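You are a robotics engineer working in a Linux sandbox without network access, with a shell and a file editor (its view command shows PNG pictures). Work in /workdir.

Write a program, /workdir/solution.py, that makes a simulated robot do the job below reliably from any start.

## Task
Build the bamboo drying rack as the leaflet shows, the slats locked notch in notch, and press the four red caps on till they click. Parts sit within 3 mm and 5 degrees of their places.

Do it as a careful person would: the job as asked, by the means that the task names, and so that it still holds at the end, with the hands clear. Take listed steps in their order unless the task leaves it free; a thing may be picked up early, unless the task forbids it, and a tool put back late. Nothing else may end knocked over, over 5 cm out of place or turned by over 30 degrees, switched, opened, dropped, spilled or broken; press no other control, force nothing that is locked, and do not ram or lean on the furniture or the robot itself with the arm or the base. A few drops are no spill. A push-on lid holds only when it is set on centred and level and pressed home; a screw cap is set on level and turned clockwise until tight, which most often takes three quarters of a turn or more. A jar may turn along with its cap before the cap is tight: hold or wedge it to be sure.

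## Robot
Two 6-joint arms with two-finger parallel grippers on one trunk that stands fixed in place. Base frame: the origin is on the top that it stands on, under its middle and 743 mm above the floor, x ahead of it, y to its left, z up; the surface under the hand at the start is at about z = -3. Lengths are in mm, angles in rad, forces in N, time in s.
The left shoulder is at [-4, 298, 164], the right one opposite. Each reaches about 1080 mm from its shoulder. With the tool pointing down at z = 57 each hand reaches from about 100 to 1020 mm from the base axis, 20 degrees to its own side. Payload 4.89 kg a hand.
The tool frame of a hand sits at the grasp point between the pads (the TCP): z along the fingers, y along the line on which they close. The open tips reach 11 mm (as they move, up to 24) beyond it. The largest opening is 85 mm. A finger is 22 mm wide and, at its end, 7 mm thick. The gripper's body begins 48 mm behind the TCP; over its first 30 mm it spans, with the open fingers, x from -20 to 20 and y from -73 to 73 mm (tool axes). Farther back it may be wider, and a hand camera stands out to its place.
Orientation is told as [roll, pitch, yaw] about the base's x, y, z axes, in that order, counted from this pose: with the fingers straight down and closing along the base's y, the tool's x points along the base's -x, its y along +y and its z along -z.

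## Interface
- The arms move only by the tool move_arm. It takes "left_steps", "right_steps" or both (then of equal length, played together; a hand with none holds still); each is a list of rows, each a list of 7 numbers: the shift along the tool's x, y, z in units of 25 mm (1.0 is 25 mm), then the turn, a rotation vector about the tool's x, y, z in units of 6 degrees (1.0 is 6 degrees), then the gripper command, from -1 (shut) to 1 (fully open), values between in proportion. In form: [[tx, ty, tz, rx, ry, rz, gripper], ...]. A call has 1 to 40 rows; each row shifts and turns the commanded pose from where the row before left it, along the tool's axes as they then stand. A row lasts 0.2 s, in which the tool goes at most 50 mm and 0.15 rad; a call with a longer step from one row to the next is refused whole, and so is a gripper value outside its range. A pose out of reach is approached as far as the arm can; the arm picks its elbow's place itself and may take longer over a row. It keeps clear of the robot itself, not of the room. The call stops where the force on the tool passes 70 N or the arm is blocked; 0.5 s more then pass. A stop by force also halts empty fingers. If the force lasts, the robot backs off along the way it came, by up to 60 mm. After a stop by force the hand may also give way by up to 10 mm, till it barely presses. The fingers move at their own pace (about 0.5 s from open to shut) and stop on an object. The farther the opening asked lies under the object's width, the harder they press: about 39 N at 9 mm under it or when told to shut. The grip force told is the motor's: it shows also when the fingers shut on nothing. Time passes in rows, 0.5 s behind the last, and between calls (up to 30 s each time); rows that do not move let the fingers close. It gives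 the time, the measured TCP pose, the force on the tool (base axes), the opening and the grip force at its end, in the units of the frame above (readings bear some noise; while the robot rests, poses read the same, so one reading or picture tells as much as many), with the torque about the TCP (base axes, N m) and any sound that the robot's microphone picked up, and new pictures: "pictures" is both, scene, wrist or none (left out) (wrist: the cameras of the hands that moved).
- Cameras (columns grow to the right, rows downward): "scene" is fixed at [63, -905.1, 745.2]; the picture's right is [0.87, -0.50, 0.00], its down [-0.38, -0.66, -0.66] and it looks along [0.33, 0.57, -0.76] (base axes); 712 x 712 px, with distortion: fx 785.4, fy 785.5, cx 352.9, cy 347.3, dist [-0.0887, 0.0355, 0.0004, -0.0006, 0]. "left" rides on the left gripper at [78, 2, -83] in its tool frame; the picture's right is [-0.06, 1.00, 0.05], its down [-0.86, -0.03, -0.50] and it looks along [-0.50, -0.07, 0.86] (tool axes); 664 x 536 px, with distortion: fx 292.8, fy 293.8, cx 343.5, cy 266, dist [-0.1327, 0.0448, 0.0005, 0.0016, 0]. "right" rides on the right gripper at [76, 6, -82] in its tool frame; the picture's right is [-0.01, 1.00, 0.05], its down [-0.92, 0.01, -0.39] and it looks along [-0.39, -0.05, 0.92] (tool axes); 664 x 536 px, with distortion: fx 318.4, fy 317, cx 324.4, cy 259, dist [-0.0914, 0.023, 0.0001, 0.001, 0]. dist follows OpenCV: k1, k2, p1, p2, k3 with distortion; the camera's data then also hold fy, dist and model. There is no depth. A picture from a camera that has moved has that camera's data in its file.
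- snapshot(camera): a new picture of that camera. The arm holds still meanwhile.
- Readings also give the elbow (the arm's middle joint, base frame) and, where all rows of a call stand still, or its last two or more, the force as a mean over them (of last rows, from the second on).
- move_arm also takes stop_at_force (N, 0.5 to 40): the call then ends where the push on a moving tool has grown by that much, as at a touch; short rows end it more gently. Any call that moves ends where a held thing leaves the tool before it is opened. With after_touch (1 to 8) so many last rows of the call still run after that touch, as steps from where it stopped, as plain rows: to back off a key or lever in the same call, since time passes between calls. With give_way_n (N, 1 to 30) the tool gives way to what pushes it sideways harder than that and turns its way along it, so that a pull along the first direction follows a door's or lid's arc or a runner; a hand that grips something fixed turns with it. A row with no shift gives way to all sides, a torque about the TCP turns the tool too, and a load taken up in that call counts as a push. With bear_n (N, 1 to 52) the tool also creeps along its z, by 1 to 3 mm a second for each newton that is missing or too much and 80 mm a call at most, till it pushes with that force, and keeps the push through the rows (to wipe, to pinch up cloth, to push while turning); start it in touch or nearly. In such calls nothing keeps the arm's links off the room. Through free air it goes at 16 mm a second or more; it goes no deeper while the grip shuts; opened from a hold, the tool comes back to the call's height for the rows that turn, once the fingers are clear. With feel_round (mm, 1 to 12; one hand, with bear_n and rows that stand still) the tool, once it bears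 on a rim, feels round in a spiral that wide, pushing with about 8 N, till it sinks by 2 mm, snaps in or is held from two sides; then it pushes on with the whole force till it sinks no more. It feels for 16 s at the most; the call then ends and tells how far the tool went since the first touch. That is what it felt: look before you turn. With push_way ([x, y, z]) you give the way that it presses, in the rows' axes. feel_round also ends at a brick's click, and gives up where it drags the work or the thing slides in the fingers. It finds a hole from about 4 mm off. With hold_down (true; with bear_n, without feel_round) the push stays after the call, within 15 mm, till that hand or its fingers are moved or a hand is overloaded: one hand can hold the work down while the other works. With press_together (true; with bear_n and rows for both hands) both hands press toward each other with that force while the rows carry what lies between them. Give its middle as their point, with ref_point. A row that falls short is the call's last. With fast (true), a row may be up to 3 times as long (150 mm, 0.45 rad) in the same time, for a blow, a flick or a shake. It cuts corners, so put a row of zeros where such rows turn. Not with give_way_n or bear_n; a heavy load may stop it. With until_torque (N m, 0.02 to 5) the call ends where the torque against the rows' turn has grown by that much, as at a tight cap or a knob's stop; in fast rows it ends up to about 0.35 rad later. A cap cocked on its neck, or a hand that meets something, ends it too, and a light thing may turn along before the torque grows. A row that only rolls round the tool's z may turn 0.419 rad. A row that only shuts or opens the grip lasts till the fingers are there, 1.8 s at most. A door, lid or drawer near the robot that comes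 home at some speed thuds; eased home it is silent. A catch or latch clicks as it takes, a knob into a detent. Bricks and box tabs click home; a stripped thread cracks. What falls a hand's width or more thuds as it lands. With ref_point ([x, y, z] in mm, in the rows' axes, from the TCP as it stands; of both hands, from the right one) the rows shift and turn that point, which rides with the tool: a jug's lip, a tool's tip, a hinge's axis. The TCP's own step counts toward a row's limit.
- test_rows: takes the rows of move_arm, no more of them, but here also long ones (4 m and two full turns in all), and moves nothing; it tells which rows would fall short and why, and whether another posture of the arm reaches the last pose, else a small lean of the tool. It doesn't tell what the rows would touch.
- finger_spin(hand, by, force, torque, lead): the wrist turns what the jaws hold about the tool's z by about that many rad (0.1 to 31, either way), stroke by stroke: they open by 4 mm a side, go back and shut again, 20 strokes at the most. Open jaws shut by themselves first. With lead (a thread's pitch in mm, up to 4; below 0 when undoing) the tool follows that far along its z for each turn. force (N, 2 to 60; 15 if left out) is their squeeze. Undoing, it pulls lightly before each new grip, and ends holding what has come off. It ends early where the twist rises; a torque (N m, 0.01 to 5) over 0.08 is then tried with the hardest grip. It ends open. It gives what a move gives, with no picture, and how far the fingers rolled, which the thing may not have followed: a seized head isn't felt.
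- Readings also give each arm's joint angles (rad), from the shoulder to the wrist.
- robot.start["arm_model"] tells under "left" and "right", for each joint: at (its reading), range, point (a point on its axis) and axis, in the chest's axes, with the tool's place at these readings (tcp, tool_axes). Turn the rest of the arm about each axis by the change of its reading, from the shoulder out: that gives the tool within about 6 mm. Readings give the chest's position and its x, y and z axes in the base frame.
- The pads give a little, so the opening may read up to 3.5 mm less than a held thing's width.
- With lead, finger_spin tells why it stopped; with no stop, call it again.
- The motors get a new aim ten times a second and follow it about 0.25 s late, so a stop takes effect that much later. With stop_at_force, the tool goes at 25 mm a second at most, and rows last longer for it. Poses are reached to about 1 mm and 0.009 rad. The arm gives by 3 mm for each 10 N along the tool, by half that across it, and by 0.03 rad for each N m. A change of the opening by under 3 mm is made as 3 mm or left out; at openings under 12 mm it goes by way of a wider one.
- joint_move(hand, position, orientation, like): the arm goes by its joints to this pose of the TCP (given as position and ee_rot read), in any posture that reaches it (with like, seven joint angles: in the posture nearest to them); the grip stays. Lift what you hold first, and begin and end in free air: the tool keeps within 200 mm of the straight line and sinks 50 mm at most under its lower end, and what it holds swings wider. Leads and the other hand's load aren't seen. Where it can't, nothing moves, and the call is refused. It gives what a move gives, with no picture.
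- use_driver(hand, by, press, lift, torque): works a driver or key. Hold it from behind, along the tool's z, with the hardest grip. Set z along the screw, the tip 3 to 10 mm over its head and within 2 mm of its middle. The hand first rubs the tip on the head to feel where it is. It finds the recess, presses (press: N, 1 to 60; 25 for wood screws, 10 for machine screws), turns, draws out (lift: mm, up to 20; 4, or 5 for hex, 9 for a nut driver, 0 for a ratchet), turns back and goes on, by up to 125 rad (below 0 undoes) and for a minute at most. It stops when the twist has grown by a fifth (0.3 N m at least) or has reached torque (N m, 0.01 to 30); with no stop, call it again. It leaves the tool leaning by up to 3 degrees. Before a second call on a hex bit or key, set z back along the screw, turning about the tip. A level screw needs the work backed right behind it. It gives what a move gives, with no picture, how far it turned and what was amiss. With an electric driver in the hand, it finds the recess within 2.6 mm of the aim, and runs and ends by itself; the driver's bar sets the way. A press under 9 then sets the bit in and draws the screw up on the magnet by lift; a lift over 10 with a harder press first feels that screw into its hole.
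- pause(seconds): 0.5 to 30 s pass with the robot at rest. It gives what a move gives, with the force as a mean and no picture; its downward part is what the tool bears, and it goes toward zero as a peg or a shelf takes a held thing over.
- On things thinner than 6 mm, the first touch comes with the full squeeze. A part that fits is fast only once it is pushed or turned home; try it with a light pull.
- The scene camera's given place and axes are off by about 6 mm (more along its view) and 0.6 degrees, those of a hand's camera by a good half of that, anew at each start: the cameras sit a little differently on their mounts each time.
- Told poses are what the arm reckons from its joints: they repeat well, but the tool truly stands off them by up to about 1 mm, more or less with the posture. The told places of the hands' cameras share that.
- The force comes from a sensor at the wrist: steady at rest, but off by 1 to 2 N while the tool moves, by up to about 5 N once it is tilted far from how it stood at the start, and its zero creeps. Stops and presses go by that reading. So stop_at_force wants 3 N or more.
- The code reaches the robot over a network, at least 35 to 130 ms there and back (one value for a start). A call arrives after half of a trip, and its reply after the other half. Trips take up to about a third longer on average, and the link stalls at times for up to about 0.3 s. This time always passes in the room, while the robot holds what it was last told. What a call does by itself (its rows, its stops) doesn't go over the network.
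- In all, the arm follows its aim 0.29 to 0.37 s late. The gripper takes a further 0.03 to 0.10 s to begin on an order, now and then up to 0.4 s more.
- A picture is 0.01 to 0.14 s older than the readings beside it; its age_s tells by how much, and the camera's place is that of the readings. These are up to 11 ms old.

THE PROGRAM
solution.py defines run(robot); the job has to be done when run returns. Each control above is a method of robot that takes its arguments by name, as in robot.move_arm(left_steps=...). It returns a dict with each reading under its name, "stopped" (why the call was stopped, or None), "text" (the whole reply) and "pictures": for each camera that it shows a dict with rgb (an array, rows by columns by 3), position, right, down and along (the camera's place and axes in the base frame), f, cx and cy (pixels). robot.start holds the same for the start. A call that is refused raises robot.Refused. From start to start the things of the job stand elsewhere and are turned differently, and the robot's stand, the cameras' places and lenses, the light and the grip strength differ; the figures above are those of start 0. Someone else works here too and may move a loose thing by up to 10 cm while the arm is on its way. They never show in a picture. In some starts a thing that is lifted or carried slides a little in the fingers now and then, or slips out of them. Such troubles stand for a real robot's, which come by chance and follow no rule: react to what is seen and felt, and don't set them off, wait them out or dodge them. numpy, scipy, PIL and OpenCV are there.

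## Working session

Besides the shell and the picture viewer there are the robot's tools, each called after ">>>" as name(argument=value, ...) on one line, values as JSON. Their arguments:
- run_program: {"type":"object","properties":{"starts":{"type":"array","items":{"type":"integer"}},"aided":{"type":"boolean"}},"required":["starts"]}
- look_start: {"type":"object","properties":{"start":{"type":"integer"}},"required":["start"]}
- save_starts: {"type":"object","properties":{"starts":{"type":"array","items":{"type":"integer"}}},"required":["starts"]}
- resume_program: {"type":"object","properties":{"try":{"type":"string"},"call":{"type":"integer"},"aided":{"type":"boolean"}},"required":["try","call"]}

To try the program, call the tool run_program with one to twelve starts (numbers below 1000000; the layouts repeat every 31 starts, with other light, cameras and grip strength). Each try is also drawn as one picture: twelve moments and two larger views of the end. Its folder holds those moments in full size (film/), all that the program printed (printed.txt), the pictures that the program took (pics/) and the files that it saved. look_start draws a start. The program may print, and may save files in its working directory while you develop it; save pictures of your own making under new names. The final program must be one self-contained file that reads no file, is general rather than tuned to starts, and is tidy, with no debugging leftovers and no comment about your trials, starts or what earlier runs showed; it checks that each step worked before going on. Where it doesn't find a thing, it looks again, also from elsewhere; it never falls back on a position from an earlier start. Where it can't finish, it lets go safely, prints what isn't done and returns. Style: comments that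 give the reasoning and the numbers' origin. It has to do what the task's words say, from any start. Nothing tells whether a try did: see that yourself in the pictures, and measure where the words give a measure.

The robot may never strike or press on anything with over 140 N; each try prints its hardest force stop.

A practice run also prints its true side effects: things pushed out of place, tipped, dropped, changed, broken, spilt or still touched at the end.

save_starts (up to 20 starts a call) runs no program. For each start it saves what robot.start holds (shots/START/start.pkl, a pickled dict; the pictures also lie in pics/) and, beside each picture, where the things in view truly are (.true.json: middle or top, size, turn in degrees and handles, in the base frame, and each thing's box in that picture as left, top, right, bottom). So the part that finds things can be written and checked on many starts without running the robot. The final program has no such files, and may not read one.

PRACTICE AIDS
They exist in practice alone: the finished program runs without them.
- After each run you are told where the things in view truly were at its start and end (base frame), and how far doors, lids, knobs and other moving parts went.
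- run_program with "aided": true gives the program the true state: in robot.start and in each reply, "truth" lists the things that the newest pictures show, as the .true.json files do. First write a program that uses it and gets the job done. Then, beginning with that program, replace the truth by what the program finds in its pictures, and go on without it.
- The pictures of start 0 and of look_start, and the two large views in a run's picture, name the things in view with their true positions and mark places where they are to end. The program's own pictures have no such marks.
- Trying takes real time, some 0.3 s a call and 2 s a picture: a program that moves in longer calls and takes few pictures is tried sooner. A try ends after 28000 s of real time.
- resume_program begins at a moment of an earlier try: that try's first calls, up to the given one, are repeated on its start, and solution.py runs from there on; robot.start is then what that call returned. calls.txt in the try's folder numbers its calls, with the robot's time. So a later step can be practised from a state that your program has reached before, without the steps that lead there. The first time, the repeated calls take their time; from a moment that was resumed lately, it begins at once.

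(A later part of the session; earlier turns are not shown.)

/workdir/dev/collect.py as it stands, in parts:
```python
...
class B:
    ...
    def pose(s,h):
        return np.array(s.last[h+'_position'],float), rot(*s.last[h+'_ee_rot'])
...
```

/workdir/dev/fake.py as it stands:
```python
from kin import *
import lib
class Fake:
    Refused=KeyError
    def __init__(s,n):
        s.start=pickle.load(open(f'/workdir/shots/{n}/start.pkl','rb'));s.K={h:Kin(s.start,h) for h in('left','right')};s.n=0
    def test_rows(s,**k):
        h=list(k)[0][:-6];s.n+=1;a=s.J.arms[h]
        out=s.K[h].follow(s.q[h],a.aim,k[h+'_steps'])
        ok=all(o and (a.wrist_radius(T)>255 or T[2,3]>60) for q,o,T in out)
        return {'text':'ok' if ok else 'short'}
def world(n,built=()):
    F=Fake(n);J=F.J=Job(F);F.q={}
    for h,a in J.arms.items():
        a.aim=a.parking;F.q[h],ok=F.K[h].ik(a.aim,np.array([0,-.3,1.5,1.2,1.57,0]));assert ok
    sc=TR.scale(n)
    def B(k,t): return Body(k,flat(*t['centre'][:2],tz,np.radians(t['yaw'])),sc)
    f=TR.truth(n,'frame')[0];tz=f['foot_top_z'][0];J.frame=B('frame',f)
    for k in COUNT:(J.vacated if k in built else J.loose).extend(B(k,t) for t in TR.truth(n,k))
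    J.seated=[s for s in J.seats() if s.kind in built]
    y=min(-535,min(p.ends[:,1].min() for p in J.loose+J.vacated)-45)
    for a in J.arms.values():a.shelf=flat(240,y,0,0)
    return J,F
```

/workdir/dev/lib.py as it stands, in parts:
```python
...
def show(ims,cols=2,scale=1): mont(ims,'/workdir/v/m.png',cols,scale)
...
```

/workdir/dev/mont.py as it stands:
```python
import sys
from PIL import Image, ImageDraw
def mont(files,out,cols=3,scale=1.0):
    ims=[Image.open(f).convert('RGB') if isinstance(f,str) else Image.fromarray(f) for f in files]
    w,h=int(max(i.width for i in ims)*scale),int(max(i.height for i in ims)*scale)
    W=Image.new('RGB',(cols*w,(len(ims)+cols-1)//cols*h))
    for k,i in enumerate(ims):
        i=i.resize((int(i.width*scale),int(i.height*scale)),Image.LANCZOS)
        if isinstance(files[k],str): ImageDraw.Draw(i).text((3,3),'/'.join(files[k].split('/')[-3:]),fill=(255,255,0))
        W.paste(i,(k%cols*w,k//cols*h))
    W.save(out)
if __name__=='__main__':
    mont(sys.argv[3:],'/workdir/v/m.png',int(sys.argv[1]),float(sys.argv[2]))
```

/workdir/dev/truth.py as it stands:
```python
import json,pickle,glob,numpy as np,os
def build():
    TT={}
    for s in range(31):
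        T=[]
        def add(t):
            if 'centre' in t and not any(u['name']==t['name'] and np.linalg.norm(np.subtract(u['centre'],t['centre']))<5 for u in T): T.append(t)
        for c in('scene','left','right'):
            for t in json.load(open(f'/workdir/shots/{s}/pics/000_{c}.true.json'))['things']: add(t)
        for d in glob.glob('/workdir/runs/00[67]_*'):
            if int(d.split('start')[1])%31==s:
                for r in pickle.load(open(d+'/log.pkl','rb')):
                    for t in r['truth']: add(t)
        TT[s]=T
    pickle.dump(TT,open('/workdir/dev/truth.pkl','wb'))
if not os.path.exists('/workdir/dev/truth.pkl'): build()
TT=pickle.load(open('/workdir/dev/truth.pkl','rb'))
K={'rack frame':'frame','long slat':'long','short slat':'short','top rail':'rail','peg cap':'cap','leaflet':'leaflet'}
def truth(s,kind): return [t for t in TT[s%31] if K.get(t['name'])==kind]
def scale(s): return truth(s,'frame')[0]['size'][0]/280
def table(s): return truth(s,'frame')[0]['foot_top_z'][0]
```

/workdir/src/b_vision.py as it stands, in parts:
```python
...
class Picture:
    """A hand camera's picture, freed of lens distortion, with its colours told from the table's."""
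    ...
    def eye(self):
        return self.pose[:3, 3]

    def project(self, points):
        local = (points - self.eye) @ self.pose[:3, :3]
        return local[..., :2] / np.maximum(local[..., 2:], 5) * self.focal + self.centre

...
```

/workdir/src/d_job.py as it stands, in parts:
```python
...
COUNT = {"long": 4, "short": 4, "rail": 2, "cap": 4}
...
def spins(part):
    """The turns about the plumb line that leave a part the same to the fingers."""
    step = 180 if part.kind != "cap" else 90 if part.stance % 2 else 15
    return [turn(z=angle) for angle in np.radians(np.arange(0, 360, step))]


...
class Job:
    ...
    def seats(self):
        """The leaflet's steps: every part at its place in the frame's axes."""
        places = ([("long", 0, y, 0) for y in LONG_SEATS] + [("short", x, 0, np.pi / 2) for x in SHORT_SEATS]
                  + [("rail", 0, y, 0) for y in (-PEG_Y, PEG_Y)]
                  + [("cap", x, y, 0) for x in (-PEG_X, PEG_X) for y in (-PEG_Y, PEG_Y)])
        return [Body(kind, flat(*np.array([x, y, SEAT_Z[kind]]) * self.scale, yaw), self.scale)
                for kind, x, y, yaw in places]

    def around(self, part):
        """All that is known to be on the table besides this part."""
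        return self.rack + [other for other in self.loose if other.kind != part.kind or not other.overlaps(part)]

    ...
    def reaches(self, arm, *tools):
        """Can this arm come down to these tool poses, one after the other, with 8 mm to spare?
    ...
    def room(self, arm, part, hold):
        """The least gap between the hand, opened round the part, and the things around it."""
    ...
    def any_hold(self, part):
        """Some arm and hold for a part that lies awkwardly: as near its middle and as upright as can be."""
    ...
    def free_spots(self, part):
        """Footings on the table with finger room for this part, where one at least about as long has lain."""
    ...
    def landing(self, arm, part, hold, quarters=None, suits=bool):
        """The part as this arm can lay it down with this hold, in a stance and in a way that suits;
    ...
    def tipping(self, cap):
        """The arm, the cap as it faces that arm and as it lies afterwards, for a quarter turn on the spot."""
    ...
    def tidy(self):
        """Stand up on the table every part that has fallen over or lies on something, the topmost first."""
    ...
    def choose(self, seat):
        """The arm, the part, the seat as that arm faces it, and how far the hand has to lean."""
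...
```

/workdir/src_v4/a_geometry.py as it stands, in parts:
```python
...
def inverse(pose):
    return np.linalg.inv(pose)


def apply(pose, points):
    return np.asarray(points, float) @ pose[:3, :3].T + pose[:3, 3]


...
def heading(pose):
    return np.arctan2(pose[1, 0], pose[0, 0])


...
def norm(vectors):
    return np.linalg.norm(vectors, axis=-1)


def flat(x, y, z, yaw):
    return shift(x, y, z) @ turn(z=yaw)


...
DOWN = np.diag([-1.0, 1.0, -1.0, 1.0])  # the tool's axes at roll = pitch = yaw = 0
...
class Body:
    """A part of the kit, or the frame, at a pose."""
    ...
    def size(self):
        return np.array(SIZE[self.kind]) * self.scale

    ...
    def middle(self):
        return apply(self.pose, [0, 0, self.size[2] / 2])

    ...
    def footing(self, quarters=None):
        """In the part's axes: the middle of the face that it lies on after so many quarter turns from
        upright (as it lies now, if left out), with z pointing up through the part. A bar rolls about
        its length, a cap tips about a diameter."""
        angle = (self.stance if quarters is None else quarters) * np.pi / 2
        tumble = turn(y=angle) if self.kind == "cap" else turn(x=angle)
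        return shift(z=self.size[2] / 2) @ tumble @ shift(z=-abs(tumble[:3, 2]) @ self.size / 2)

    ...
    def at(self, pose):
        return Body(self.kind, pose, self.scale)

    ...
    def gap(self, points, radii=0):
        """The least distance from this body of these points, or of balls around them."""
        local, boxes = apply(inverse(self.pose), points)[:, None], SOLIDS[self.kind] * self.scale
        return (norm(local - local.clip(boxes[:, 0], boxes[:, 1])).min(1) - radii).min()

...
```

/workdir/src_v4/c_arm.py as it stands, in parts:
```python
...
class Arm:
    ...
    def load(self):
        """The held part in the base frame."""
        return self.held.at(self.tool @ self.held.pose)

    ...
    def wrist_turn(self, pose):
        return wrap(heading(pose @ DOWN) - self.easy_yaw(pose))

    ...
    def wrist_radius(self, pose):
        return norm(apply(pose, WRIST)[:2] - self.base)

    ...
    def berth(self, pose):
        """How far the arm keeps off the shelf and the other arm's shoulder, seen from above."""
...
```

>>> run_program(starts=[2023,2026,2027,2030,2021,2024,2012,2019])

```text
start 2023: the program ran to its end; ended at 912 s after 374 calls; force stops 0; side effects: none; picture: runs/036_start2023/film.png
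truly, at the start (base frame, mm): rack frame middle [331.0, 35.0, 25.0], turned -89.0 degrees; long slat middle [314.0, -164.0, 6.0], turned -5.0 degrees; short slat middle [371.0, -437.0, 6.0], turned -2.0 degrees; long slat middle [553.0, -337.0, 6.0], turned 7.0 degrees; short slat middle [408.0, -500.0, 6.0], turned 7.0 degrees; long slat middle [378.0, -244.0, 6.0], turned -1.0 degrees; short slat middle [284.0, -385.0, 6.0], turned -8.0 degrees; long slat middle [358.0, -281.0, 6.0], turned 1.0 degrees; short slat middle [378.0, -205.0, 6.0], turned -3.0 degrees; top rail middle [370.0, 281.0, 4.0], turned 14.0 degrees; top rail middle [454.0, 217.0, 4.0], turned -2.0 degrees; peg cap middle [509.0, 121.0, 6.0], turned -52.0 degrees; peg cap middle [462.0, -12.0, 6.0], turned 71.0 degrees; peg cap middle [498.0, 157.0, 6.0], turned -79.0 degrees; peg cap middle [505.0, -48.0, 6.0], turned 82.0 degrees; leaflet middle [638.0, -31.0, 131.0], turned -90.0 degrees
truly, at the end (base frame, mm): rack frame middle [332.0, 34.0, 25.0], turned -89.0 degrees; long slat middle [390.0, 35.0, 18.0], turned 91.0 degrees; short slat middle [332.0, 59.0, 24.0], turned 1.0 degrees; long slat middle [274.0, 34.0, 18.0], turned 91.0 degrees; short slat middle [330.0, 106.0, 24.0], turned 1.0 degrees; long slat middle [351.0, 34.0, 18.0], turned 91.0 degrees; short slat middle [331.0, 10.0, 24.0], turned 1.0 degrees; long slat middle [313.0, 34.0, 18.0], turned 91.0 degrees; short slat middle [332.0, -38.0, 24.0], turned 1.0 degrees; top rail middle [236.0, 34.0, 37.0], turned -89.0 degrees; top rail middle [428.0, 36.0, 37.0], turned -90.0 degrees; peg cap middle [234.0, 151.0, 51.0], turned 64.0 degrees; peg cap middle [429.0, -82.0, 51.0], turned 26.0 degrees; peg cap middle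 [427.0, 153.0, 51.0], turned -27.0 degrees; peg cap middle [236.0, -84.0, 51.0], turned -46.0 degrees; lid middle [474.0, -672.0, 449.0], turned -90.0 degrees
short slat: the part, or something next to it, seems to have been moved
The rack is built and its four caps are pressed on.

start 2026: the program ran to its end; ended at 895 s after 365 calls; force stops 0; side effects: none; picture: runs/036_start2026/film.png
truly, at the start (base frame, mm): rack frame middle [247.0, -13.0, 26.0], turned -5.0 degrees; long slat middle [341.0, -183.0, 6.0], turned -2.0 degrees; short slat middle [363.0, -366.0, 6.0], turned -170.0 degrees; long slat middle [336.0, -229.0, 6.0], turned -1.0 degrees; short slat middle [284.0, -424.0, 6.0], turned -3.0 degrees; long slat middle [298.0, -460.0, 6.0], turned 175.0 degrees; short slat middle [326.0, -280.0, 6.0], turned 179.0 degrees; long slat middle [349.0, -312.0, 6.0], turned -1.0 degrees; short slat middle [338.0, -506.0, 6.0], turned -4.0 degrees; top rail middle [344.0, 232.0, 4.0], turned 1.0 degrees; top rail middle [339.0, 124.0, 4.0], turned -7.0 degrees; peg cap middle [360.0, 167.0, 6.0], turned -106.0 degrees; peg cap middle [460.0, -68.0, 6.0], turned -14.0 degrees; peg cap middle [463.0, -136.0, 6.0], turned -165.0 degrees; peg cap middle [463.0, 67.0, 6.0], turned 122.0 degrees; leaflet middle [602.0, -67.0, 131.0], turned -91.0 degrees
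truly, at the end (base frame, mm): rack frame middle [247.0, -13.0, 26.0], turned -5.0 degrees; long slat middle [253.0, 45.0, 18.0], turned -5.0 degrees; short slat middle [271.0, -16.0, 24.0], turned -95.0 degrees; long slat middle [249.0, 6.0, 18.0], turned -5.0 degrees; short slat middle [174.0, -7.0, 24.0], turned 85.0 degrees; long slat middle [241.0, -72.0, 18.0], turned -5.0 degrees; short slat middle [320.0, -21.0, 24.0], turned -95.0 degrees; long slat middle [245.0, -33.0, 18.0], turned -5.0 degrees; short slat middle [222.0, -11.0, 24.0], turned 84.0 degrees; top rail middle [238.0, -112.0, 38.0], turned -5.0 degrees; top rail middle [257.0, 85.0, 38.0], turned -5.0 degrees; peg cap middle [137.0, 96.0, 52.0], turned 35.0 degrees; peg cap middle [118.0, -100.0, 52.0], turned -173.0 degrees; peg cap middle [357.0, -123.0, 52.0], turned 163.0 degrees; peg cap middle [376.0, 73.0, 52.0], turned 144.0 degrees; pink food colour bottle middle [428.0, -705.0, 405.0], turned -91.0 degrees
long slat: the part has slipped out of the fingers
The rack is built and its four caps are pressed on.

start 2027: the program ran to its end; ended at 996 s after 390 calls; force stops 0; side effects: none; picture: runs/036_start2027/film.png
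truly, at the start (base frame, mm): rack frame middle [331.0, -35.0, 24.0], turned -80.0 degrees; long slat middle [368.0, -209.0, 5.0], turned 15.0 degrees; short slat middle [566.0, -469.0, 5.0], turned 21.0 degrees; long slat middle [338.0, -282.0, 5.0], turned 6.0 degrees; short slat middle [375.0, -452.0, 5.0], turned -6.0 degrees; long slat middle [351.0, -320.0, 5.0], turned 3.0 degrees; short slat middle [362.0, -512.0, 5.0], turned -23.0 degrees; long slat middle [473.0, -355.0, 5.0], turned 8.0 degrees; short slat middle [358.0, -402.0, 5.0], turned -172.0 degrees; top rail middle [419.0, 230.0, 3.0], turned 0.0 degrees; top rail middle [340.0, 151.0, 3.0], turned 8.0 degrees; peg cap middle [488.0, 59.0, 5.0], turned -42.0 degrees; peg cap middle [460.0, 94.0, 5.0], turned 2.0 degrees; peg cap middle [480.0, -92.0, 5.0], turned -18.0 degrees; peg cap middle [516.0, -117.0, 5.0], turned 85.0 degrees; leaflet middle [641.0, -53.0, 130.0], turned -82.0 degrees
truly, at the end (base frame, mm): rack frame middle [331.0, -36.0, 24.0], turned -80.0 degrees; long slat middle [387.0, -26.0, 16.0], turned 100.0 degrees; short slat middle [318.0, 34.0, 22.0], turned 10.0 degrees; long slat middle [349.0, -32.0, 16.0], turned 100.0 degrees; short slat middle [335.0, -59.0, 22.0], turned 10.0 degrees; long slat middle [274.0, -46.0, 16.0], turned 100.0 degrees; short slat middle [327.0, -13.0, 22.0], turned 10.0 degrees; long slat middle [312.0, -39.0, 16.0], turned 100.0 degrees; short slat middle [343.0, -106.0, 22.0], turned -170.0 degrees; top rail middle [238.0, -52.0, 35.0], turned -80.0 degrees; top rail middle [424.0, -19.0, 35.0], turned -80.0 degrees; peg cap middle [218.0, 62.0, 49.0], turned 118.0 degrees; peg cap middle [404.0, 94.0, 49.0], turned 56.0 degrees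; peg cap middle [444.0, -133.0, 49.0], turned -55.0 degrees; peg cap middle [257.0, -166.0, 49.0], turned -28.0 degrees
short slat: the part has slipped out of the fingers
The rack is built and its four caps are pressed on.

start 2030: the program ran to its end; ended at 1414 s after 567 calls; force stops 0; side effects: none; picture: runs/036_start2030/film.png
truly, at the start (base frame, mm): rack frame middle [273.0, 20.0, 19.0], turned -102.0 degrees; long slat middle [234.0, -154.0, -1.0], turned 166.0 degrees; short slat middle [280.0, -251.0, -1.0], turned 169.0 degrees; long slat middle [256.0, -210.0, -1.0], turned -8.0 degrees; short slat middle [227.0, -365.0, -1.0], turned -12.0 degrees; long slat middle [294.0, -320.0, -1.0], turned 172.0 degrees; short slat middle [265.0, -432.0, -1.0], turned -9.0 degrees; long slat middle [267.0, -283.0, -1.0], turned -9.0 degrees; short slat middle [336.0, -495.0, -1.0], turned -16.0 degrees; top rail middle [449.0, 259.0, -3.0], turned -7.0 degrees; top rail middle [361.0, 215.0, -3.0], turned -15.0 degrees; peg cap middle [416.0, 48.0, -1.0], turned 71.0 degrees; peg cap middle [470.0, 109.0, -1.0], turned -82.0 degrees; peg cap middle [431.0, -147.0, -1.0], turned 137.0 degrees; peg cap middle [380.0, -157.0, -1.0], turned 161.0 degrees; leaflet middle [570.0, -95.0, 124.0], turned -101.0 degrees
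truly, at the end (base frame, mm): rack frame middle [274.0, 19.0, 19.0], turned -102.0 degrees; long slat middle [294.0, 15.0, 11.0], turned -102.0 degrees; short slat middle [259.0, -54.0, 17.0], turned 168.0 degrees; long slat middle [332.0, 7.0, 11.0], turned 78.0 degrees; short slat middle [269.0, -5.0, 17.0], turned -12.0 degrees; long slat middle [216.0, 31.0, 11.0], turned -102.0 degrees; short slat middle [279.0, 43.0, 17.0], turned -12.0 degrees; long slat middle [255.0, 23.0, 11.0], turned 78.0 degrees; short slat middle [290.0, 92.0, 17.0], turned -12.0 degrees; top rail middle [177.0, 40.0, 31.0], turned -102.0 degrees; top rail middle [371.0, -1.0, 31.0], turned -102.0 degrees; peg cap middle [397.0, 117.0, 45.0], turned 103.0 degrees; peg cap middle [202.0, 159.0, 45.0], turned 32.0 degrees; peg cap middle [151.0, -79.0, 45.0], turned -10.0 degrees; peg cap middle [346.0, -120.0, 45.0], turned 103.0 degrees; pink food colour bottle middle [309.0, -683.0, 397.0], turned -100.0 degrees
long slat: the part isn't where it was
short slat: the part has slipped out of the fingers
short slat: the part has slipped out of the fingers
The rack is built and its four caps are pressed on.

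start 2021: the program ran to its end; ended at 880 s after 344 calls; force stops 0; side effects: none; picture: runs/036_start2021/film.png
truly, at the start (base frame, mm): rack frame middle [197.0, 49.0, 27.0], turned -89.0 degrees; long slat middle [231.0, -126.0, 8.0], turned -177.0 degrees; short slat middle [305.0, -299.0, 8.0], turned 11.0 degrees; long slat middle [345.0, -445.0, 8.0], turned 3.0 degrees; short slat middle [343.0, -356.0, 8.0], turned -2.0 degrees; long slat middle [363.0, 290.0, 8.0], turned -3.0 degrees; short slat middle [342.0, -210.0, 8.0], turned 0.0 degrees; long slat middle [251.0, -253.0, 8.0], turned 6.0 degrees; short slat middle [365.0, -172.0, 8.0], turned -4.0 degrees; top rail middle [356.0, -397.0, 6.0], turned 175.0 degrees; top rail middle [315.0, 249.0, 6.0], turned -1.0 degrees; peg cap middle [412.0, 189.0, 8.0], turned 104.0 degrees; peg cap middle [363.0, 320.0, 8.0], turned -167.0 degrees; peg cap middle [411.0, -15.0, 8.0], turned 47.0 degrees; peg cap middle [402.0, -65.0, 8.0], turned 172.0 degrees; leaflet middle [592.0, -16.0, 132.0], turned -89.0 degrees
truly, at the end (base frame, mm): rack frame middle [197.0, 49.0, 27.0], turned -89.0 degrees; long slat middle [256.0, 50.0, 19.0], turned -90.0 degrees; short slat middle [197.0, 73.0, 25.0], turned 1.0 degrees; long slat middle [139.0, 48.0, 19.0], turned 91.0 degrees; short slat middle [196.0, 122.0, 25.0], turned 1.0 degrees; long slat middle [217.0, 49.0, 19.0], turned -90.0 degrees; short slat middle [198.0, 25.0, 25.0], turned 1.0 degrees; long slat middle [177.0, 49.0, 19.0], turned 91.0 degrees; short slat middle [198.0, -24.0, 25.0], turned 1.0 degrees; top rail middle [99.0, 49.0, 39.0], turned -89.0 degrees; top rail middle [295.0, 50.0, 39.0],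 turned -89.0 degrees; peg cap middle [294.0, 169.0, 53.0], turned 154.0 degrees; peg cap middle [98.0, 167.0, 53.0], turned -10.0 degrees; peg cap middle [101.0, -71.0, 53.0], turned -101.0 degrees; peg cap middle [296.0, -69.0, 53.0], turned 118.0 degrees; empty pink food colour bottle middle [470.0, -732.0, 406.0], turned -80.0 degrees
The rack is built and its four caps are pressed on.

start 2024: the program ran to its end; ended at 879 s after 351 calls; force stops 0; side effects: none; picture: runs/036_start2024/film.png
truly, at the start (base frame, mm): rack frame middle [319.0, 64.0, 23.0], turned -84.0 degrees; long slat middle [281.0, -126.0, 2.0], turned -175.0 degrees; short slat middle [501.0, -292.0, 2.0], turned 8.0 degrees; long slat middle [312.0, -176.0, 2.0], turned 0.0 degrees; short slat middle [376.0, -341.0, 2.0], turned 1.0 degrees; long slat middle [326.0, -217.0, 2.0], turned 3.0 degrees; short slat middle [323.0, -393.0, 2.0], turned 5.0 degrees; long slat middle [404.0, -249.0, 2.0], turned 8.0 degrees; short slat middle [358.0, -439.0, 2.0], turned 9.0 degrees; top rail middle [369.0, 334.0, 0.0], turned 4.0 degrees; top rail middle [491.0, 295.0, 0.0], turned -161.0 degrees; peg cap middle [490.0, 210.0, 2.0], turned 103.0 degrees; peg cap middle [456.0, 130.0, 2.0], turned 64.0 degrees; peg cap middle [493.0, 94.0, 2.0], turned 142.0 degrees; peg cap middle [485.0, -100.0, 2.0], turned 55.0 degrees; pink food colour bottle middle [514.0, -616.0, 400.0], turned -85.0 degrees
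truly, at the end (base frame, mm): rack frame middle [318.0, 64.0, 23.0], turned -84.0 degrees; long slat middle [381.0, 70.0, 15.0], turned 96.0 degrees; short slat middle [326.0, -16.0, 21.0], turned 6.0 degrees; long slat middle [339.0, 65.0, 15.0], turned 96.0 degrees; short slat middle [321.0, 37.0, 21.0], turned 6.0 degrees; long slat middle [297.0, 61.0, 15.0], turned 96.0 degrees; short slat middle [315.0, 89.0, 21.0], turned 6.0 degrees; long slat middle [255.0, 57.0, 14.0], turned 96.0 degrees; short slat middle [310.0, 142.0, 21.0], turned 6.0 degrees; top rail middle [212.0, 53.0, 36.0], turned -84.0 degrees; top rail middle [423.0, 74.0, 36.0], turned 96.0 degrees; peg cap middle [411.0, 203.0, 51.0], turned 158.0 degrees; peg cap middle [225.0, -76.0, 51.0], turned -46.0 degrees; peg cap middle [200.0, 182.0, 51.0], turned -87.0 degrees; peg cap middle [437.0, -55.0, 51.0], turned 22.0 degrees; pink food colour bottle middle [514.0, -616.0, 400.0], turned -85.0 degrees
long slat: the part has slipped out of the fingers
The rack is built and its four caps are pressed on.

start 2012: the program ran to its end; ended at 1001 s after 423 calls; force stops 0; side effects: none; picture: runs/036_start2012/film.png
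truly, at the start (base frame, mm): rack frame middle [304.0, -41.0, 24.0], turned -96.0 degrees; long slat middle [305.0, -222.0, 3.0], turned -3.0 degrees; short slat middle [298.0, -395.0, 3.0], turned -10.0 degrees; long slat middle [323.0, -276.0, 3.0], turned -9.0 degrees; short slat middle [286.0, -444.0, 3.0], turned -6.0 degrees; long slat middle [299.0, -303.0, 3.0], turned 171.0 degrees; short slat middle [276.0, -496.0, 3.0], turned -5.0 degrees; long slat middle [312.0, -354.0, 3.0], turned -6.0 degrees; short slat middle [236.0, -557.0, 3.0], turned -12.0 degrees; top rail middle [387.0, 221.0, 1.0], turned -7.0 degrees; top rail middle [424.0, 148.0, 1.0], turned -10.0 degrees; peg cap middle [462.0, 22.0, 3.0], turned 86.0 degrees; peg cap middle [466.0, 99.0, 3.0], turned -44.0 degrees; peg cap middle [450.0, -140.0, 3.0], turned 43.0 degrees; peg cap middle [474.0, -11.0, 3.0], turned -170.0 degrees; leaflet middle [601.0, -133.0, 127.0], turned -97.0 degrees
truly, at the end (base frame, mm): rack frame middle [303.0, -42.0, 24.0], turned -96.0 degrees; long slat middle [367.0, -48.0, 16.0], turned 84.0 degrees; short slat middle [296.0, -122.0, 22.0], turned -6.0 degrees; long slat middle [325.0, -44.0, 16.0], turned 84.0 degrees; short slat middle [301.0, -68.0, 22.0], turned -5.0 degrees; long slat middle [282.0, -39.0, 16.0], turned -96.0 degrees; short slat middle [306.0, -15.0, 22.0], turned -5.0 degrees; long slat middle [240.0, -35.0, 16.0], turned 84.0 degrees; short slat middle [311.0, 38.0, 22.0], turned -6.0 degrees; top rail middle [197.0, -32.0, 37.0], turned -96.0 degrees; top rail middle [410.0, -52.0, 37.0], turned -95.0 degrees; peg cap middle [210.0, 98.0, 52.0], turned -160.0 degrees; peg cap middle [422.0, 77.0, 52.0], turned -5.0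 degrees; peg cap middle [397.0, -182.0, 52.0], turned -8.0 degrees; peg cap middle [184.0, -161.0, 52.0], turned 93.0 degrees; lid middle [359.0, -749.0, 445.0], turned -97.0 degrees
cap: the part isn't where it was
The rack is built and its four caps are pressed on.

start 2019: the program ran to its end; ended at 1855 s after 1031 calls; force stops 0; side effects: none; picture: runs/036_start2019/film.png
truly, at the start (base frame, mm): rack frame middle [327.0, -90.0, 19.0], turned -79.0 degrees; long slat middle [339.0, -286.0, 0.0], turned -1.0 degrees; short slat middle [420.0, -450.0, 0.0], turned 1.0 degrees; long slat middle [340.0, -337.0, 0.0], turned 9.0 degrees; short slat middle [435.0, -416.0, 0.0], turned 3.0 degrees; long slat middle [389.0, -368.0, 0.0], turned 12.0 degrees; short slat middle [369.0, -557.0, 0.0], turned 16.0 degrees; long slat middle [391.0, -508.0, 0.0], turned 12.0 degrees; short slat middle [540.0, -555.0, 0.0], turned 9.0 degrees; top rail middle [297.0, 119.0, -2.0], turned 7.0 degrees; top rail middle [334.0, 86.0, -2.0], turned 6.0 degrees; peg cap middle [445.0, 17.0, 0.0], turned 92.0 degrees; peg cap middle [408.0, -247.0, 0.0], turned 15.0 degrees; peg cap middle [470.0, -57.0, 0.0], turned 99.0 degrees; peg cap middle [493.0, -189.0, 0.0], turned 94.0 degrees; leaflet middle [620.0, -99.0, 125.0], turned -83.0 degrees
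truly, at the end (base frame, mm): rack frame middle [329.0, -90.0, 19.0], turned -79.0 degrees; long slat middle [385.0, -79.0, 11.0], turned 101.0 degrees; short slat middle [334.0, -114.0, 17.0], turned -169.0 degrees; long slat middle [273.0, -101.0, 11.0], turned 101.0 degrees; short slat middle [343.0, -161.0, 17.0], turned 11.0 degrees; long slat middle [348.0, -86.0, 11.0], turned 101.0 degrees; short slat middle [325.0, -67.0, 17.0], turned 11.0 degrees; long slat middle [311.0, -94.0, 11.0], turned 101.0 degrees; short slat middle [315.0, -20.0, 17.0], turned 11.0 degrees; top rail middle [236.0, -108.0, 31.0], turned -79.0 degrees; top rail middle [422.0, -71.0, 31.0], turned 101.0 degrees; peg cap middle [400.0, 42.0, 44.0], turned 148.0 degrees; peg cap middle [258.0, -223.0, 44.0], turned -90.0 degrees; peg cap middle [334.0, 143.0, 1.0], turned -170.0 degrees; peg cap middle [445.0, -186.0, 44.0], turned 62.0 degrees
short slat: the part has slipped out of the fingers
short slat: the part has slipped out of the fingers
short slat: the part has slipped out of the fingers
cap: the part has slipped out of the fingers
cap: there is no room to stand the cap up
cap: there is no room to stand the cap up
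cap: there is no room to stand the cap up
cap: there is no room to stand the cap up
cap: there is no room to stand the cap up
cap: there is no room to stand the cap up
cap: there is no room to stand the cap up
Stopped: a cap isn't in after 8 tries
Not done. Still to fit: 1 x cap
```

View /workdir/runs/036_start2019/film.png

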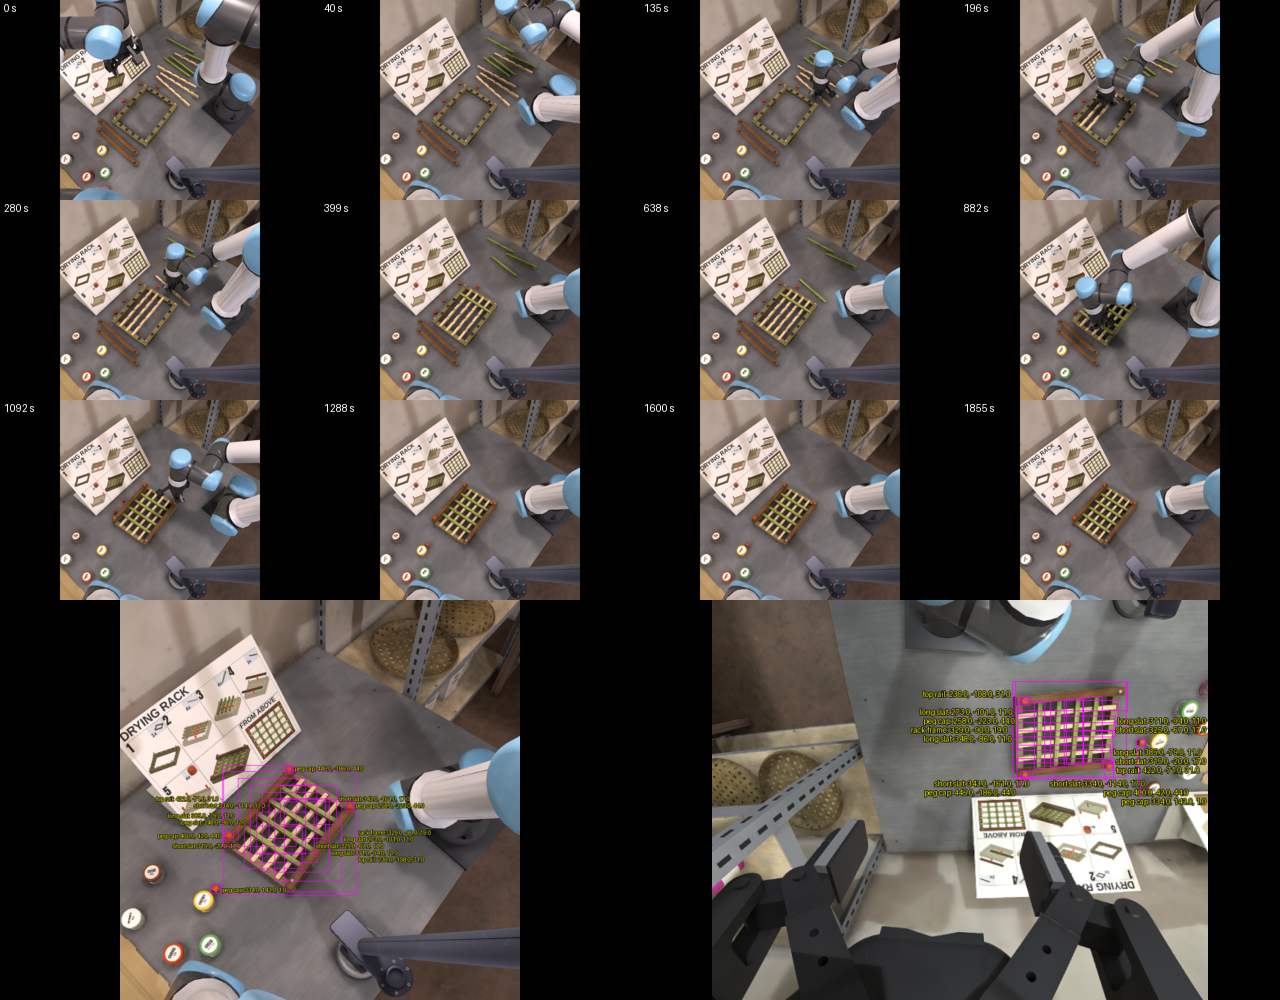

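```bash
cd /workdir && awk '{ if ($4==p) n++; else { if (p) printf "%s:%s*%d ", s, substr(p,1,1), n; p=$4; n=1; s=$1 } } END {printf "%s:%s*%d\n", s, substr(p,1,1), n}' runs/036_start2019/calls.txt | tr ' ' '\n' | awk -F'[:*]' '$1>560 && $3>1' | tr '\n' ' '; grep -l "no room to stand" runs/*/printed.txt
```

```text
570:m*2 587:m*2 589:t*56 647:m*2 664:m*2 666:t*56 724:m*2 741:m*3 744:t*56 802:m*2 805:m*2 814:m*2 821:m*2 823:t*56 881:m*3 899:m*2 901:t*55 958:m*2 975:m*2 977:t*55 runs/018_start0/printed.txt
runs/018_start3/printed.txt
runs/036_start2019/printed.txt
```

>>> save_starts(starts=[2019])

```text
shots/2019: start.pkl, pics/000_scene.true.json, pics/000_right.true.json, pics/000_left.true.json
```

```bash
cd /workdir && sed -n 572,650p runs/036_start2019/calls.txt | awk '{printf "%s:%s%s ", $1,$2,substr($4,1,1)}'; echo; ls runs/036_start2019/pics/*.png | xargs -n1 basename | sort -n | tail -42 | tr '\n' ' '; cat dev/kin.py
```

```text
572:1311.7t 573:1315.8m 574:1315.9t 575:1318.0m 576:1318.1t 577:1320.2m 578:1320.3t 579:1322.6m 580:1322.7t 581:1324.4m 582:1324.5t 583:1326.2m 584:1326.3t 585:1328.4m 586:1328.5t 587:1330.4m 588:1344.6m 589:1344.7t 590:1346.2t 591:1346.4t 592:1346.5t 593:1346.7t 594:1346.9t 595:1347.8t 596:1347.9t 597:1348.1t 598:1348.2t 599:1349.9t 600:1352.7t 601:1353.3t 602:1353.4t 603:1353.6t 604:1355.5t 605:1355.7t 606:1356.1t 607:1356.3t 608:1361.2t 609:1361.6t 610:1361.7t 611:1362.0t 612:1363.0t 613:1363.1t 614:1363.3t 615:1363.4t 616:1367.0t 617:1367.7t 618:1367.8t 619:1368.1t 620:1370.7t 621:1371.0t 622:1371.4t 623:1371.7t 624:1377.5t 625:1377.6t 626:1377.8t 627:1377.9t 628:1378.2t 629:1378.4t 630:1379.2t 631:1379.5t 632:1379.6t 633:1380.0t 634:1380.3t 635:1384.9t 636:1385.5t 637:1385.7t 638:1385.9t 639:1387.6t 640:1387.8t 641:1387.9t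 642:1388.1t 643:1388.4t 644:1392.2t 645:1396.3m 646:1396.4t 647:1398.5m 648:1403.7m 649:1403.8t 650:1407.8m 
782_right.png 784_right.png 786_right.png 788_right.png 790_right.png 792_right.png 794_right.png 796_right.png 797_right.png 856_left.png 858_left.png 862_right.png 863_right.png 865_right.png 867_right.png 869_right.png 871_right.png 872_right.png 874_right.png 876_right.png 878_right.png 936_left.png 939_left.png 940_left.png 943_right.png 945_right.png 947_right.png 949_right.png 951_right.png 953_right.png 955_right.png 957_right.png 1014_left.png 1016_left.png 1020_right.png 1022_right.png 1024_right.png 1026_right.png 1028_right.png 1030_right.png 1032_right.png 1034_right.png from rec import *
class Kin:
    def __init__(s,st,h):
        s.M=M=st['arm_model'][h];s.chest=np.array(st['chest position']);s.I=[0,1,3,4,5,6]
        s.ax=np.array(M['axis'])[s.I];s.pt=np.array(M['point'])[s.I]+s.chest;s.at=np.array(M['at'])[s.I];s.rng=np.array(M['range'])[s.I]
        s.T0=np.eye(4);s.T0[:3,:3]=np.array(M['tool_axes']).T;s.T0[:3,3]=M['tcp']+s.chest
    def fk(s,q,jac=False):
        T=np.eye(4);A=[];P=[]
        for j in range(6):
            A.append(T[:3,:3]@s.ax[j]);P.append(apply(T,s.pt[j]));T=T@turn_about(s.pt[j],*s.ax[j]*(q[j]-s.at[j]))
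        T=T@s.T0;A=np.array(A);P=np.array(P)
        return (T,np.r_[np.cross(A,T[:3,3]-P).T,300*A.T],P) if jac else T
    def ik(s,G,q):
        q=q.copy()
        for i in range(30):
            T,J,_=s.fk(q,True);e=np.r_[(G-T)[:3,3],300*cv2.Rodrigues(G[:3,:3]@T[:3,:3].T)[0][:,0]]
            if norm(e)<.3:return q,True
            d=np.linalg.solve(J.T@J+np.eye(6)*50,J.T@e);q+=d*min(1,.3/abs(d).max())
        return q,False
    def follow(s,q,T,rows):
        out=[]
        for r in rows:
            T=T@twist(np.array(r[:6])*np.repeat([25,np.radians(6)],3));q,ok=s.ik(T,q)
            out.append((q,ok and (q>s.rng[:,0]).all() and (q<s.rng[:,1]).all(),T))
        return out
if __name__=='__main__':
    R=Run(sys.argv[1]);st=R.calls[0][2]
    for n in map(int,sys.argv[2:]):
        name,k,r=R.calls[n];h=list(k)[0][:-6];m=n
        while R.calls[m][0]=='test_rows':m-=1
        p=R.calls[m][2];K=Kin(st,h);print(n,r['text'][:100])
        for q,ok,T in K.follow(np.array(p[h+'_joint angles'])[K.I],toolpose(p,h),k[h+'_steps'])[-7:]:print('  ',q,ok,T[:3,3].round(),T[:3,2],np.degrees(heading(T@DOWN)).round())
```

```bash
cd /workdir/dev && cat > t22.py <<'EOF'
from fake import *
import json
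J,F=world(2019,('long','short','rail','cap'))
J.vacated.sort(key=lambda p:(list(COUNT).index(p.kind),norm(p.middle-J.frame.middle)))
# the pictures of the inspection
d='/workdir/runs/036_start2019/pics/'
fs=sorted(glob.glob(d+'*_[lr]*.json'),key=lambda f:int(f.split('/')[-1].split('_')[0]))
def P(f,grey=None):
    j=json.load(open(f));h=f.split('_')[-1][:-5];rgb=np.array(Image.open(f[:-4]+'png').convert('RGB'))
    q=Picture(dict(j,rgb=rgb),h,np.eye(4),85,np.eye(4),np.zeros(2));return Picture(dict(j,rgb=rgb),h,q.told@inverse(J.arms[h].mount),85,np.eye(4),grey)
ims=[]
for f in fs:
    n=int(f.split('/')[-1].split('_')[0]);j=json.load(open(f))
    if n>540 and j['position'][2]<260 and norm(np.array(j['position'][:2])-[334,143])<110:
        p=P(f);u,v=p.project(np.array([334,143,1.])).astype(int);print(f[-16:],j['position']);ims.append(cv2.resize(p.rgb[v-60:v+60,u-60:u+60],None,fx=2,fy=2))
show(ims,5)
for yaw in range(0,360,45):
    cap=Body('cap',np.eye(4),J.scale);cap=cap.at(flat(334,143,J.table,np.radians(yaw))@inverse(cap.footing(1)))
    J.loose=[];F.n=0;arm,hold=J.any_hold(cap);t=J.landing(arm,cap,hold,suits=J.tipping);print(yaw,F.n,t and t.middle)
EOF
python3 - <<'EOF'
s=open('/workdir/dev/fake.py').read()
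if 'J.use=' not in s: s=s.replace("    return J,F","    J.use=lambda a:a\n    return J,F");open('/workdir/dev/fake.py','w').write(s)
EOF
python3 t22.py
```

```text
Traceback (most recent call last):
  File "/workdir/dev/t22.py", line 16, in <module>
    show(ims,5)
    ~~~~^^^^^^^
  File "/workdir/dev/lib.py", line 23, in show
    def show(ims,cols=2,scale=1): mont(ims,'/workdir/v/m.png',cols,scale)
                                  ~~~~^^^^^^^^^^^^^^^^^^^^^^^^^^^^^^^^^^^
  File "/workdir/dev/mont.py", line 5, in mont
    w,h=int(max(i.width for i in ims)*scale),int(max(i.height for i in ims)*scale)
            ~~~^^^^^^^^^^^^^^^^^^^^^^
ValueError: max() iterable argument is empty
```

View /workdir/v/m.png

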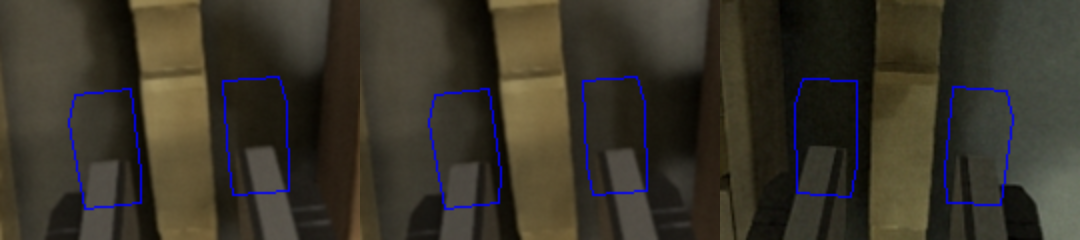

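```bash
cd /workdir/dev && python3 - <<'EOF'
import json,glob,numpy as np
from PIL import Image
from mont import mont
d='/workdir/runs/036_start2019/pics/'
fs=sorted(glob.glob(d+'*_[lr]*.json'),key=lambda f:int(f.split('/')[-1].split('_')[0]))
ims=[]
for f in fs:
    n=int(f.split('/')[-1].split('_')[0]);j=json.load(open(f))
    if n>560 and j['position'][2]<300: print(f.split('/')[-1],np.round(j['position']),np.round(np.array(j['position'])-np.array(j['along'])*j['position'][2]/j['along'][2]))
EOF
```

```text
562_left.json [376.  38. 210.] [340. 141.   0.]
```

```bash
cd /workdir/dev && sed -i 's/n>540 and/n>520 and/; s/\[334,143\])<110/[334,143])<140/' t22.py && python3 t22.py
```

```text
cs/554_left.json [368.8, 251.0, 210.7]
cs/556_left.json [266.7, 234.1, 210.5]
cs/558_left.json [221.2, 140.2, 209.8]
cs/560_left.json [271.4, 49.5, 209.6]
cs/562_left.json [376.2, 38.3, 210.1]
#0   any hold left cap 1 [334.0 143.0 0.6] [0.0 0.0 26.3] [0.0 0.0] berth 355.92 room 3.63
0 3 [ 339.   -286.      0.58]
#0   any hold left cap 1 [334.0 143.0 0.6] [0.0 0.0 26.3] [0.0 0.0] berth 316.59 room 3.63
45 3 [ 339.   -286.      0.58]
#0   any hold left cap 1 [334.0 143.0 0.6] [0.0 0.0 26.3] [0.0 0.0] berth 355.92 room 3.63
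90 16 None
#0   any hold left cap 1 [334.0 143.0 0.6] [0.0 0.0 26.3] [0.0 0.0] berth 353.69 room 3.63
135 3 [ 339.   -286.      0.58]
#0   any hold left cap 1 [334.0 143.0 0.6] [0.0 0.0 26.3] [0.0 0.0] berth 355.92 room 3.63
180 3 [ 339.   -286.      0.58]
#0   any hold left cap 1 [334.0 143.0 0.6] [0.0 0.0 26.3] [0.0 0.0] berth 353.69 room 3.63
225 3 [ 339.   -286.      0.58]
#0   any hold left cap 1 [334.0 143.0 0.6] [0.0 0.0 26.3] [0.0 0.0] berth 355.92 room 3.63
270 3 [ 339.   -286.      0.58]
#0   any hold left cap 1 [334.0 143.0 0.6] [0.0 0.0 26.3] [0.0 0.0] berth 353.69 room 3.63
315 3 [ 339.   -286.      0.58]
```

View /workdir/v/m.png

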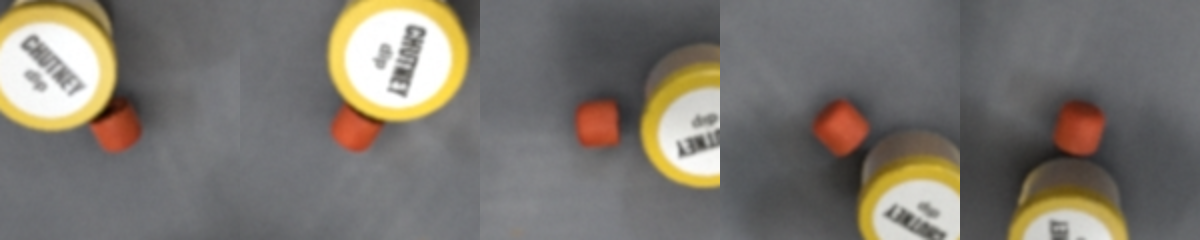

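```bash
cd /workdir/dev && cat > t23.py <<'EOF'
from fake import *
import lib
lib.say=lambda *a:None
J,F=world(2019,('long','short','rail','cap'))
J.vacated.sort(key=lambda p:(list(COUNT).index(p.kind),norm(p.middle-J.frame.middle)))
cap=Body('cap',np.eye(4),J.scale);cap=cap.at(flat(334,143,J.table,np.radians(90))@inverse(cap.footing(1)))
arm,hold=J.any_hold(cap);print(np.degrees(heading(cap.pose@hold@DOWN)))
k=0
for spot in J.free_spots(cap):
    for spin in spins(cap.at(spot)):
        there=cap.at(spot@spin@inverse(cap.footing()))
        if (t:=J.tipping(there)):
            tool=there.pose@hold;k+=1
            if k<16:print(there.middle[:2],t[0].hand,'yaw %.0f wt %.2f r %.0f berth %.0f room %.1f'%(np.degrees(heading(tool@DOWN)),arm.wrist_turn(tool),arm.wrist_radius(tool),arm.berth(tool),J.room(arm,there,hold)),J.reaches(arm,tool))
print(k)
EOF
python3 t23.py
```

```text
-1.4033418597069752e-14
[ 339. -286.] right yaw -1 wt 1.00 r 759 berth 5 room 3.6 False
[ 340. -337.] right yaw 9 wt 1.21 r 807 berth -21 room 3.6 False
[ 320.53 -382.55] right yaw -3 wt 1.05 r 844 berth -49 room 3.6 False
[ 320.53 -382.55] right yaw 12 wt 1.31 r 844 berth -49 room 3.6 False
[ 350.61 -355.71] right yaw 12 wt 1.26 r 828 berth -16 room 3.6 False
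[ 316.37 -362.99] right yaw -3 wt 1.04 r 824 berth -48 room 3.6 False
[ 316.37 -362.99] right yaw 12 wt 1.30 r 824 berth -51 room 3.6 False
[ 338.65 -306.  ] right yaw -1 wt 1.01 r 778 berth -5 room 3.6 False
[ 343.13 -356.75] right yaw 9 wt 1.22 r 827 berth -23 room 3.6 False
[ 308.56 -362.23] right yaw 9 wt 1.26 r 821 berth -58 room 3.6 False
[ 324.69 -402.12] right yaw -3 wt 1.05 r 864 berth -48 room 3.6 False
11
```

```bash
cd /workdir/dev && cat > capsim.py <<'EOF'
from fake import *
import lib,collections
lib.say=lambda *a:None
C=collections.Counter();part=int(sys.argv[1]);N=int(sys.argv[2]);t0=time.time()
for n in range(part,31,2):
    J,F=world(n,('long','short','rail'));rng=np.random.default_rng(n)
    J.vacated.sort(key=lambda p:(list(COUNT).index(p.kind),norm(p.middle-J.frame.middle)))
    caps,vac,seated=list(J.loose),list(J.vacated),list(J.seated);S=[s for s in J.seats() if s.kind=='cap'];row=[]
    def pick(arm,p,hold): J.loose=J.around(p)[len(J.rack):];J.vacated.append(p);J.picks+=1
    def set_down(arm,there,lift=0): J.loose.append(there)
    J.pick,J.set_down,J.inspect=pick,set_down,lambda p:p
    for i in range(N):
        k=int(rng.integers(len(caps)));J.loose=caps[k+1:];J.vacated=vac+caps[:k+1];J.seated=seated+S[:k];J.picks=0
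        while True:
            xy=J.frame.middle[:2]+rng.uniform(-260,260,2)
            if 22<J.frame.gap([[*xy,10]])<110 and abs(apply(inverse(J.frame.pose),[*xy,0])[:2]/J.frame.size[:2]).max()>.5 and 170<xy[0]<510 and all(norm(o.middle[:2]-xy)>30 for o in J.loose): break
        cap=Body('cap',np.eye(4),J.scale);st=1+(i%4==3);yaw=rng.uniform(0,6.28);cap=cap.at(flat(*xy,J.table,yaw)@inverse(cap.footing(st)));J.loose.append(cap)
        try:
            J.tidy();J.loose=J.loose[-1:];J.choose(S[k]);r=str(J.picks);C['ok']+=1
        except Trouble as e: r='X(%d,%d,%d,s%d,p%d %s)'%(*xy,np.degrees(yaw),st,J.picks,str(e)[9:22]);C[str(e)]+=1
        row.append(r)
    print(n,J.frame.middle[:2],' '.join(row),'%.0fs'%(time.time()-t0),flush=True)
print(C)
EOF
(timeout 570 python3 capsim.py 0 4 > /tmp/c0 & timeout 570 python3 capsim.py 1 4 > /tmp/c1; wait); cat /tmp/c0 /tmp/c1
```

```text
0 [ 280. -171.] 2 2 2 3 130s
2 [282.  53.] 2 2 2 3 150s
4 [327. -90.] 2 2 2 3 157s
6 [197.  49.] 2 2 2 3 196s
8 [331.  35.] 2 2 2 3 203s
10 [322.  -3.] 2 2 2 3 213s
12 [331. -35.] 1 X(314,187,93,s1,p0 no room to st) 2 3 256s
14 [ 276. -103.] 2 2 2 3 369s
16 [355. -50.] 2 2 X(191,51,55,s1,p0 no room to st) 3 512s
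18 [334.  44.] 2 2 2 3 526s
20 [336. 126.] 2 2 2 3 542s
22 [309.  57.] 2 2 2 3 551s
24 [221.  81.] 2 2 2 3 558s
1 [242.  23.] 2 X(267,-222,271,s1,p0 no room to st) 2 3 78s
3 [302.  32.] 2 2 2 3 105s
5 [339. -15.] 2 2 2 4 125s
7 [ 345. -124.] 2 X(408,130,77,s1,p0 no room to st) 2 3 169s
9 [319.  64.] 2 2 2 3 191s
11 [247. -13.] 2 2 2 3 232s
13 [ 283. -109.] X(467,52,94,s1,p0 no room to st) X(171,54,29,s1,p0 no room to st) 2 3 307s
15 [273.  20.] 2 2 2 3 333s
17 [227.  35.] 2 2 2 3 351s
19 [297.  16.] 2 2 2 3 363s
21 [249.  23.] 2 2 2 3 384s
23 [305. -59.] 2 2 2 3 406s
25 [285.  32.] 2 2 2 3 436s
27 [322.  91.] 2 2 2 3 454s
29 [285. -24.] 2 2 2 3 468s
Counter({'ok': 56, 'there is no room to stand the cap up': 4})
```

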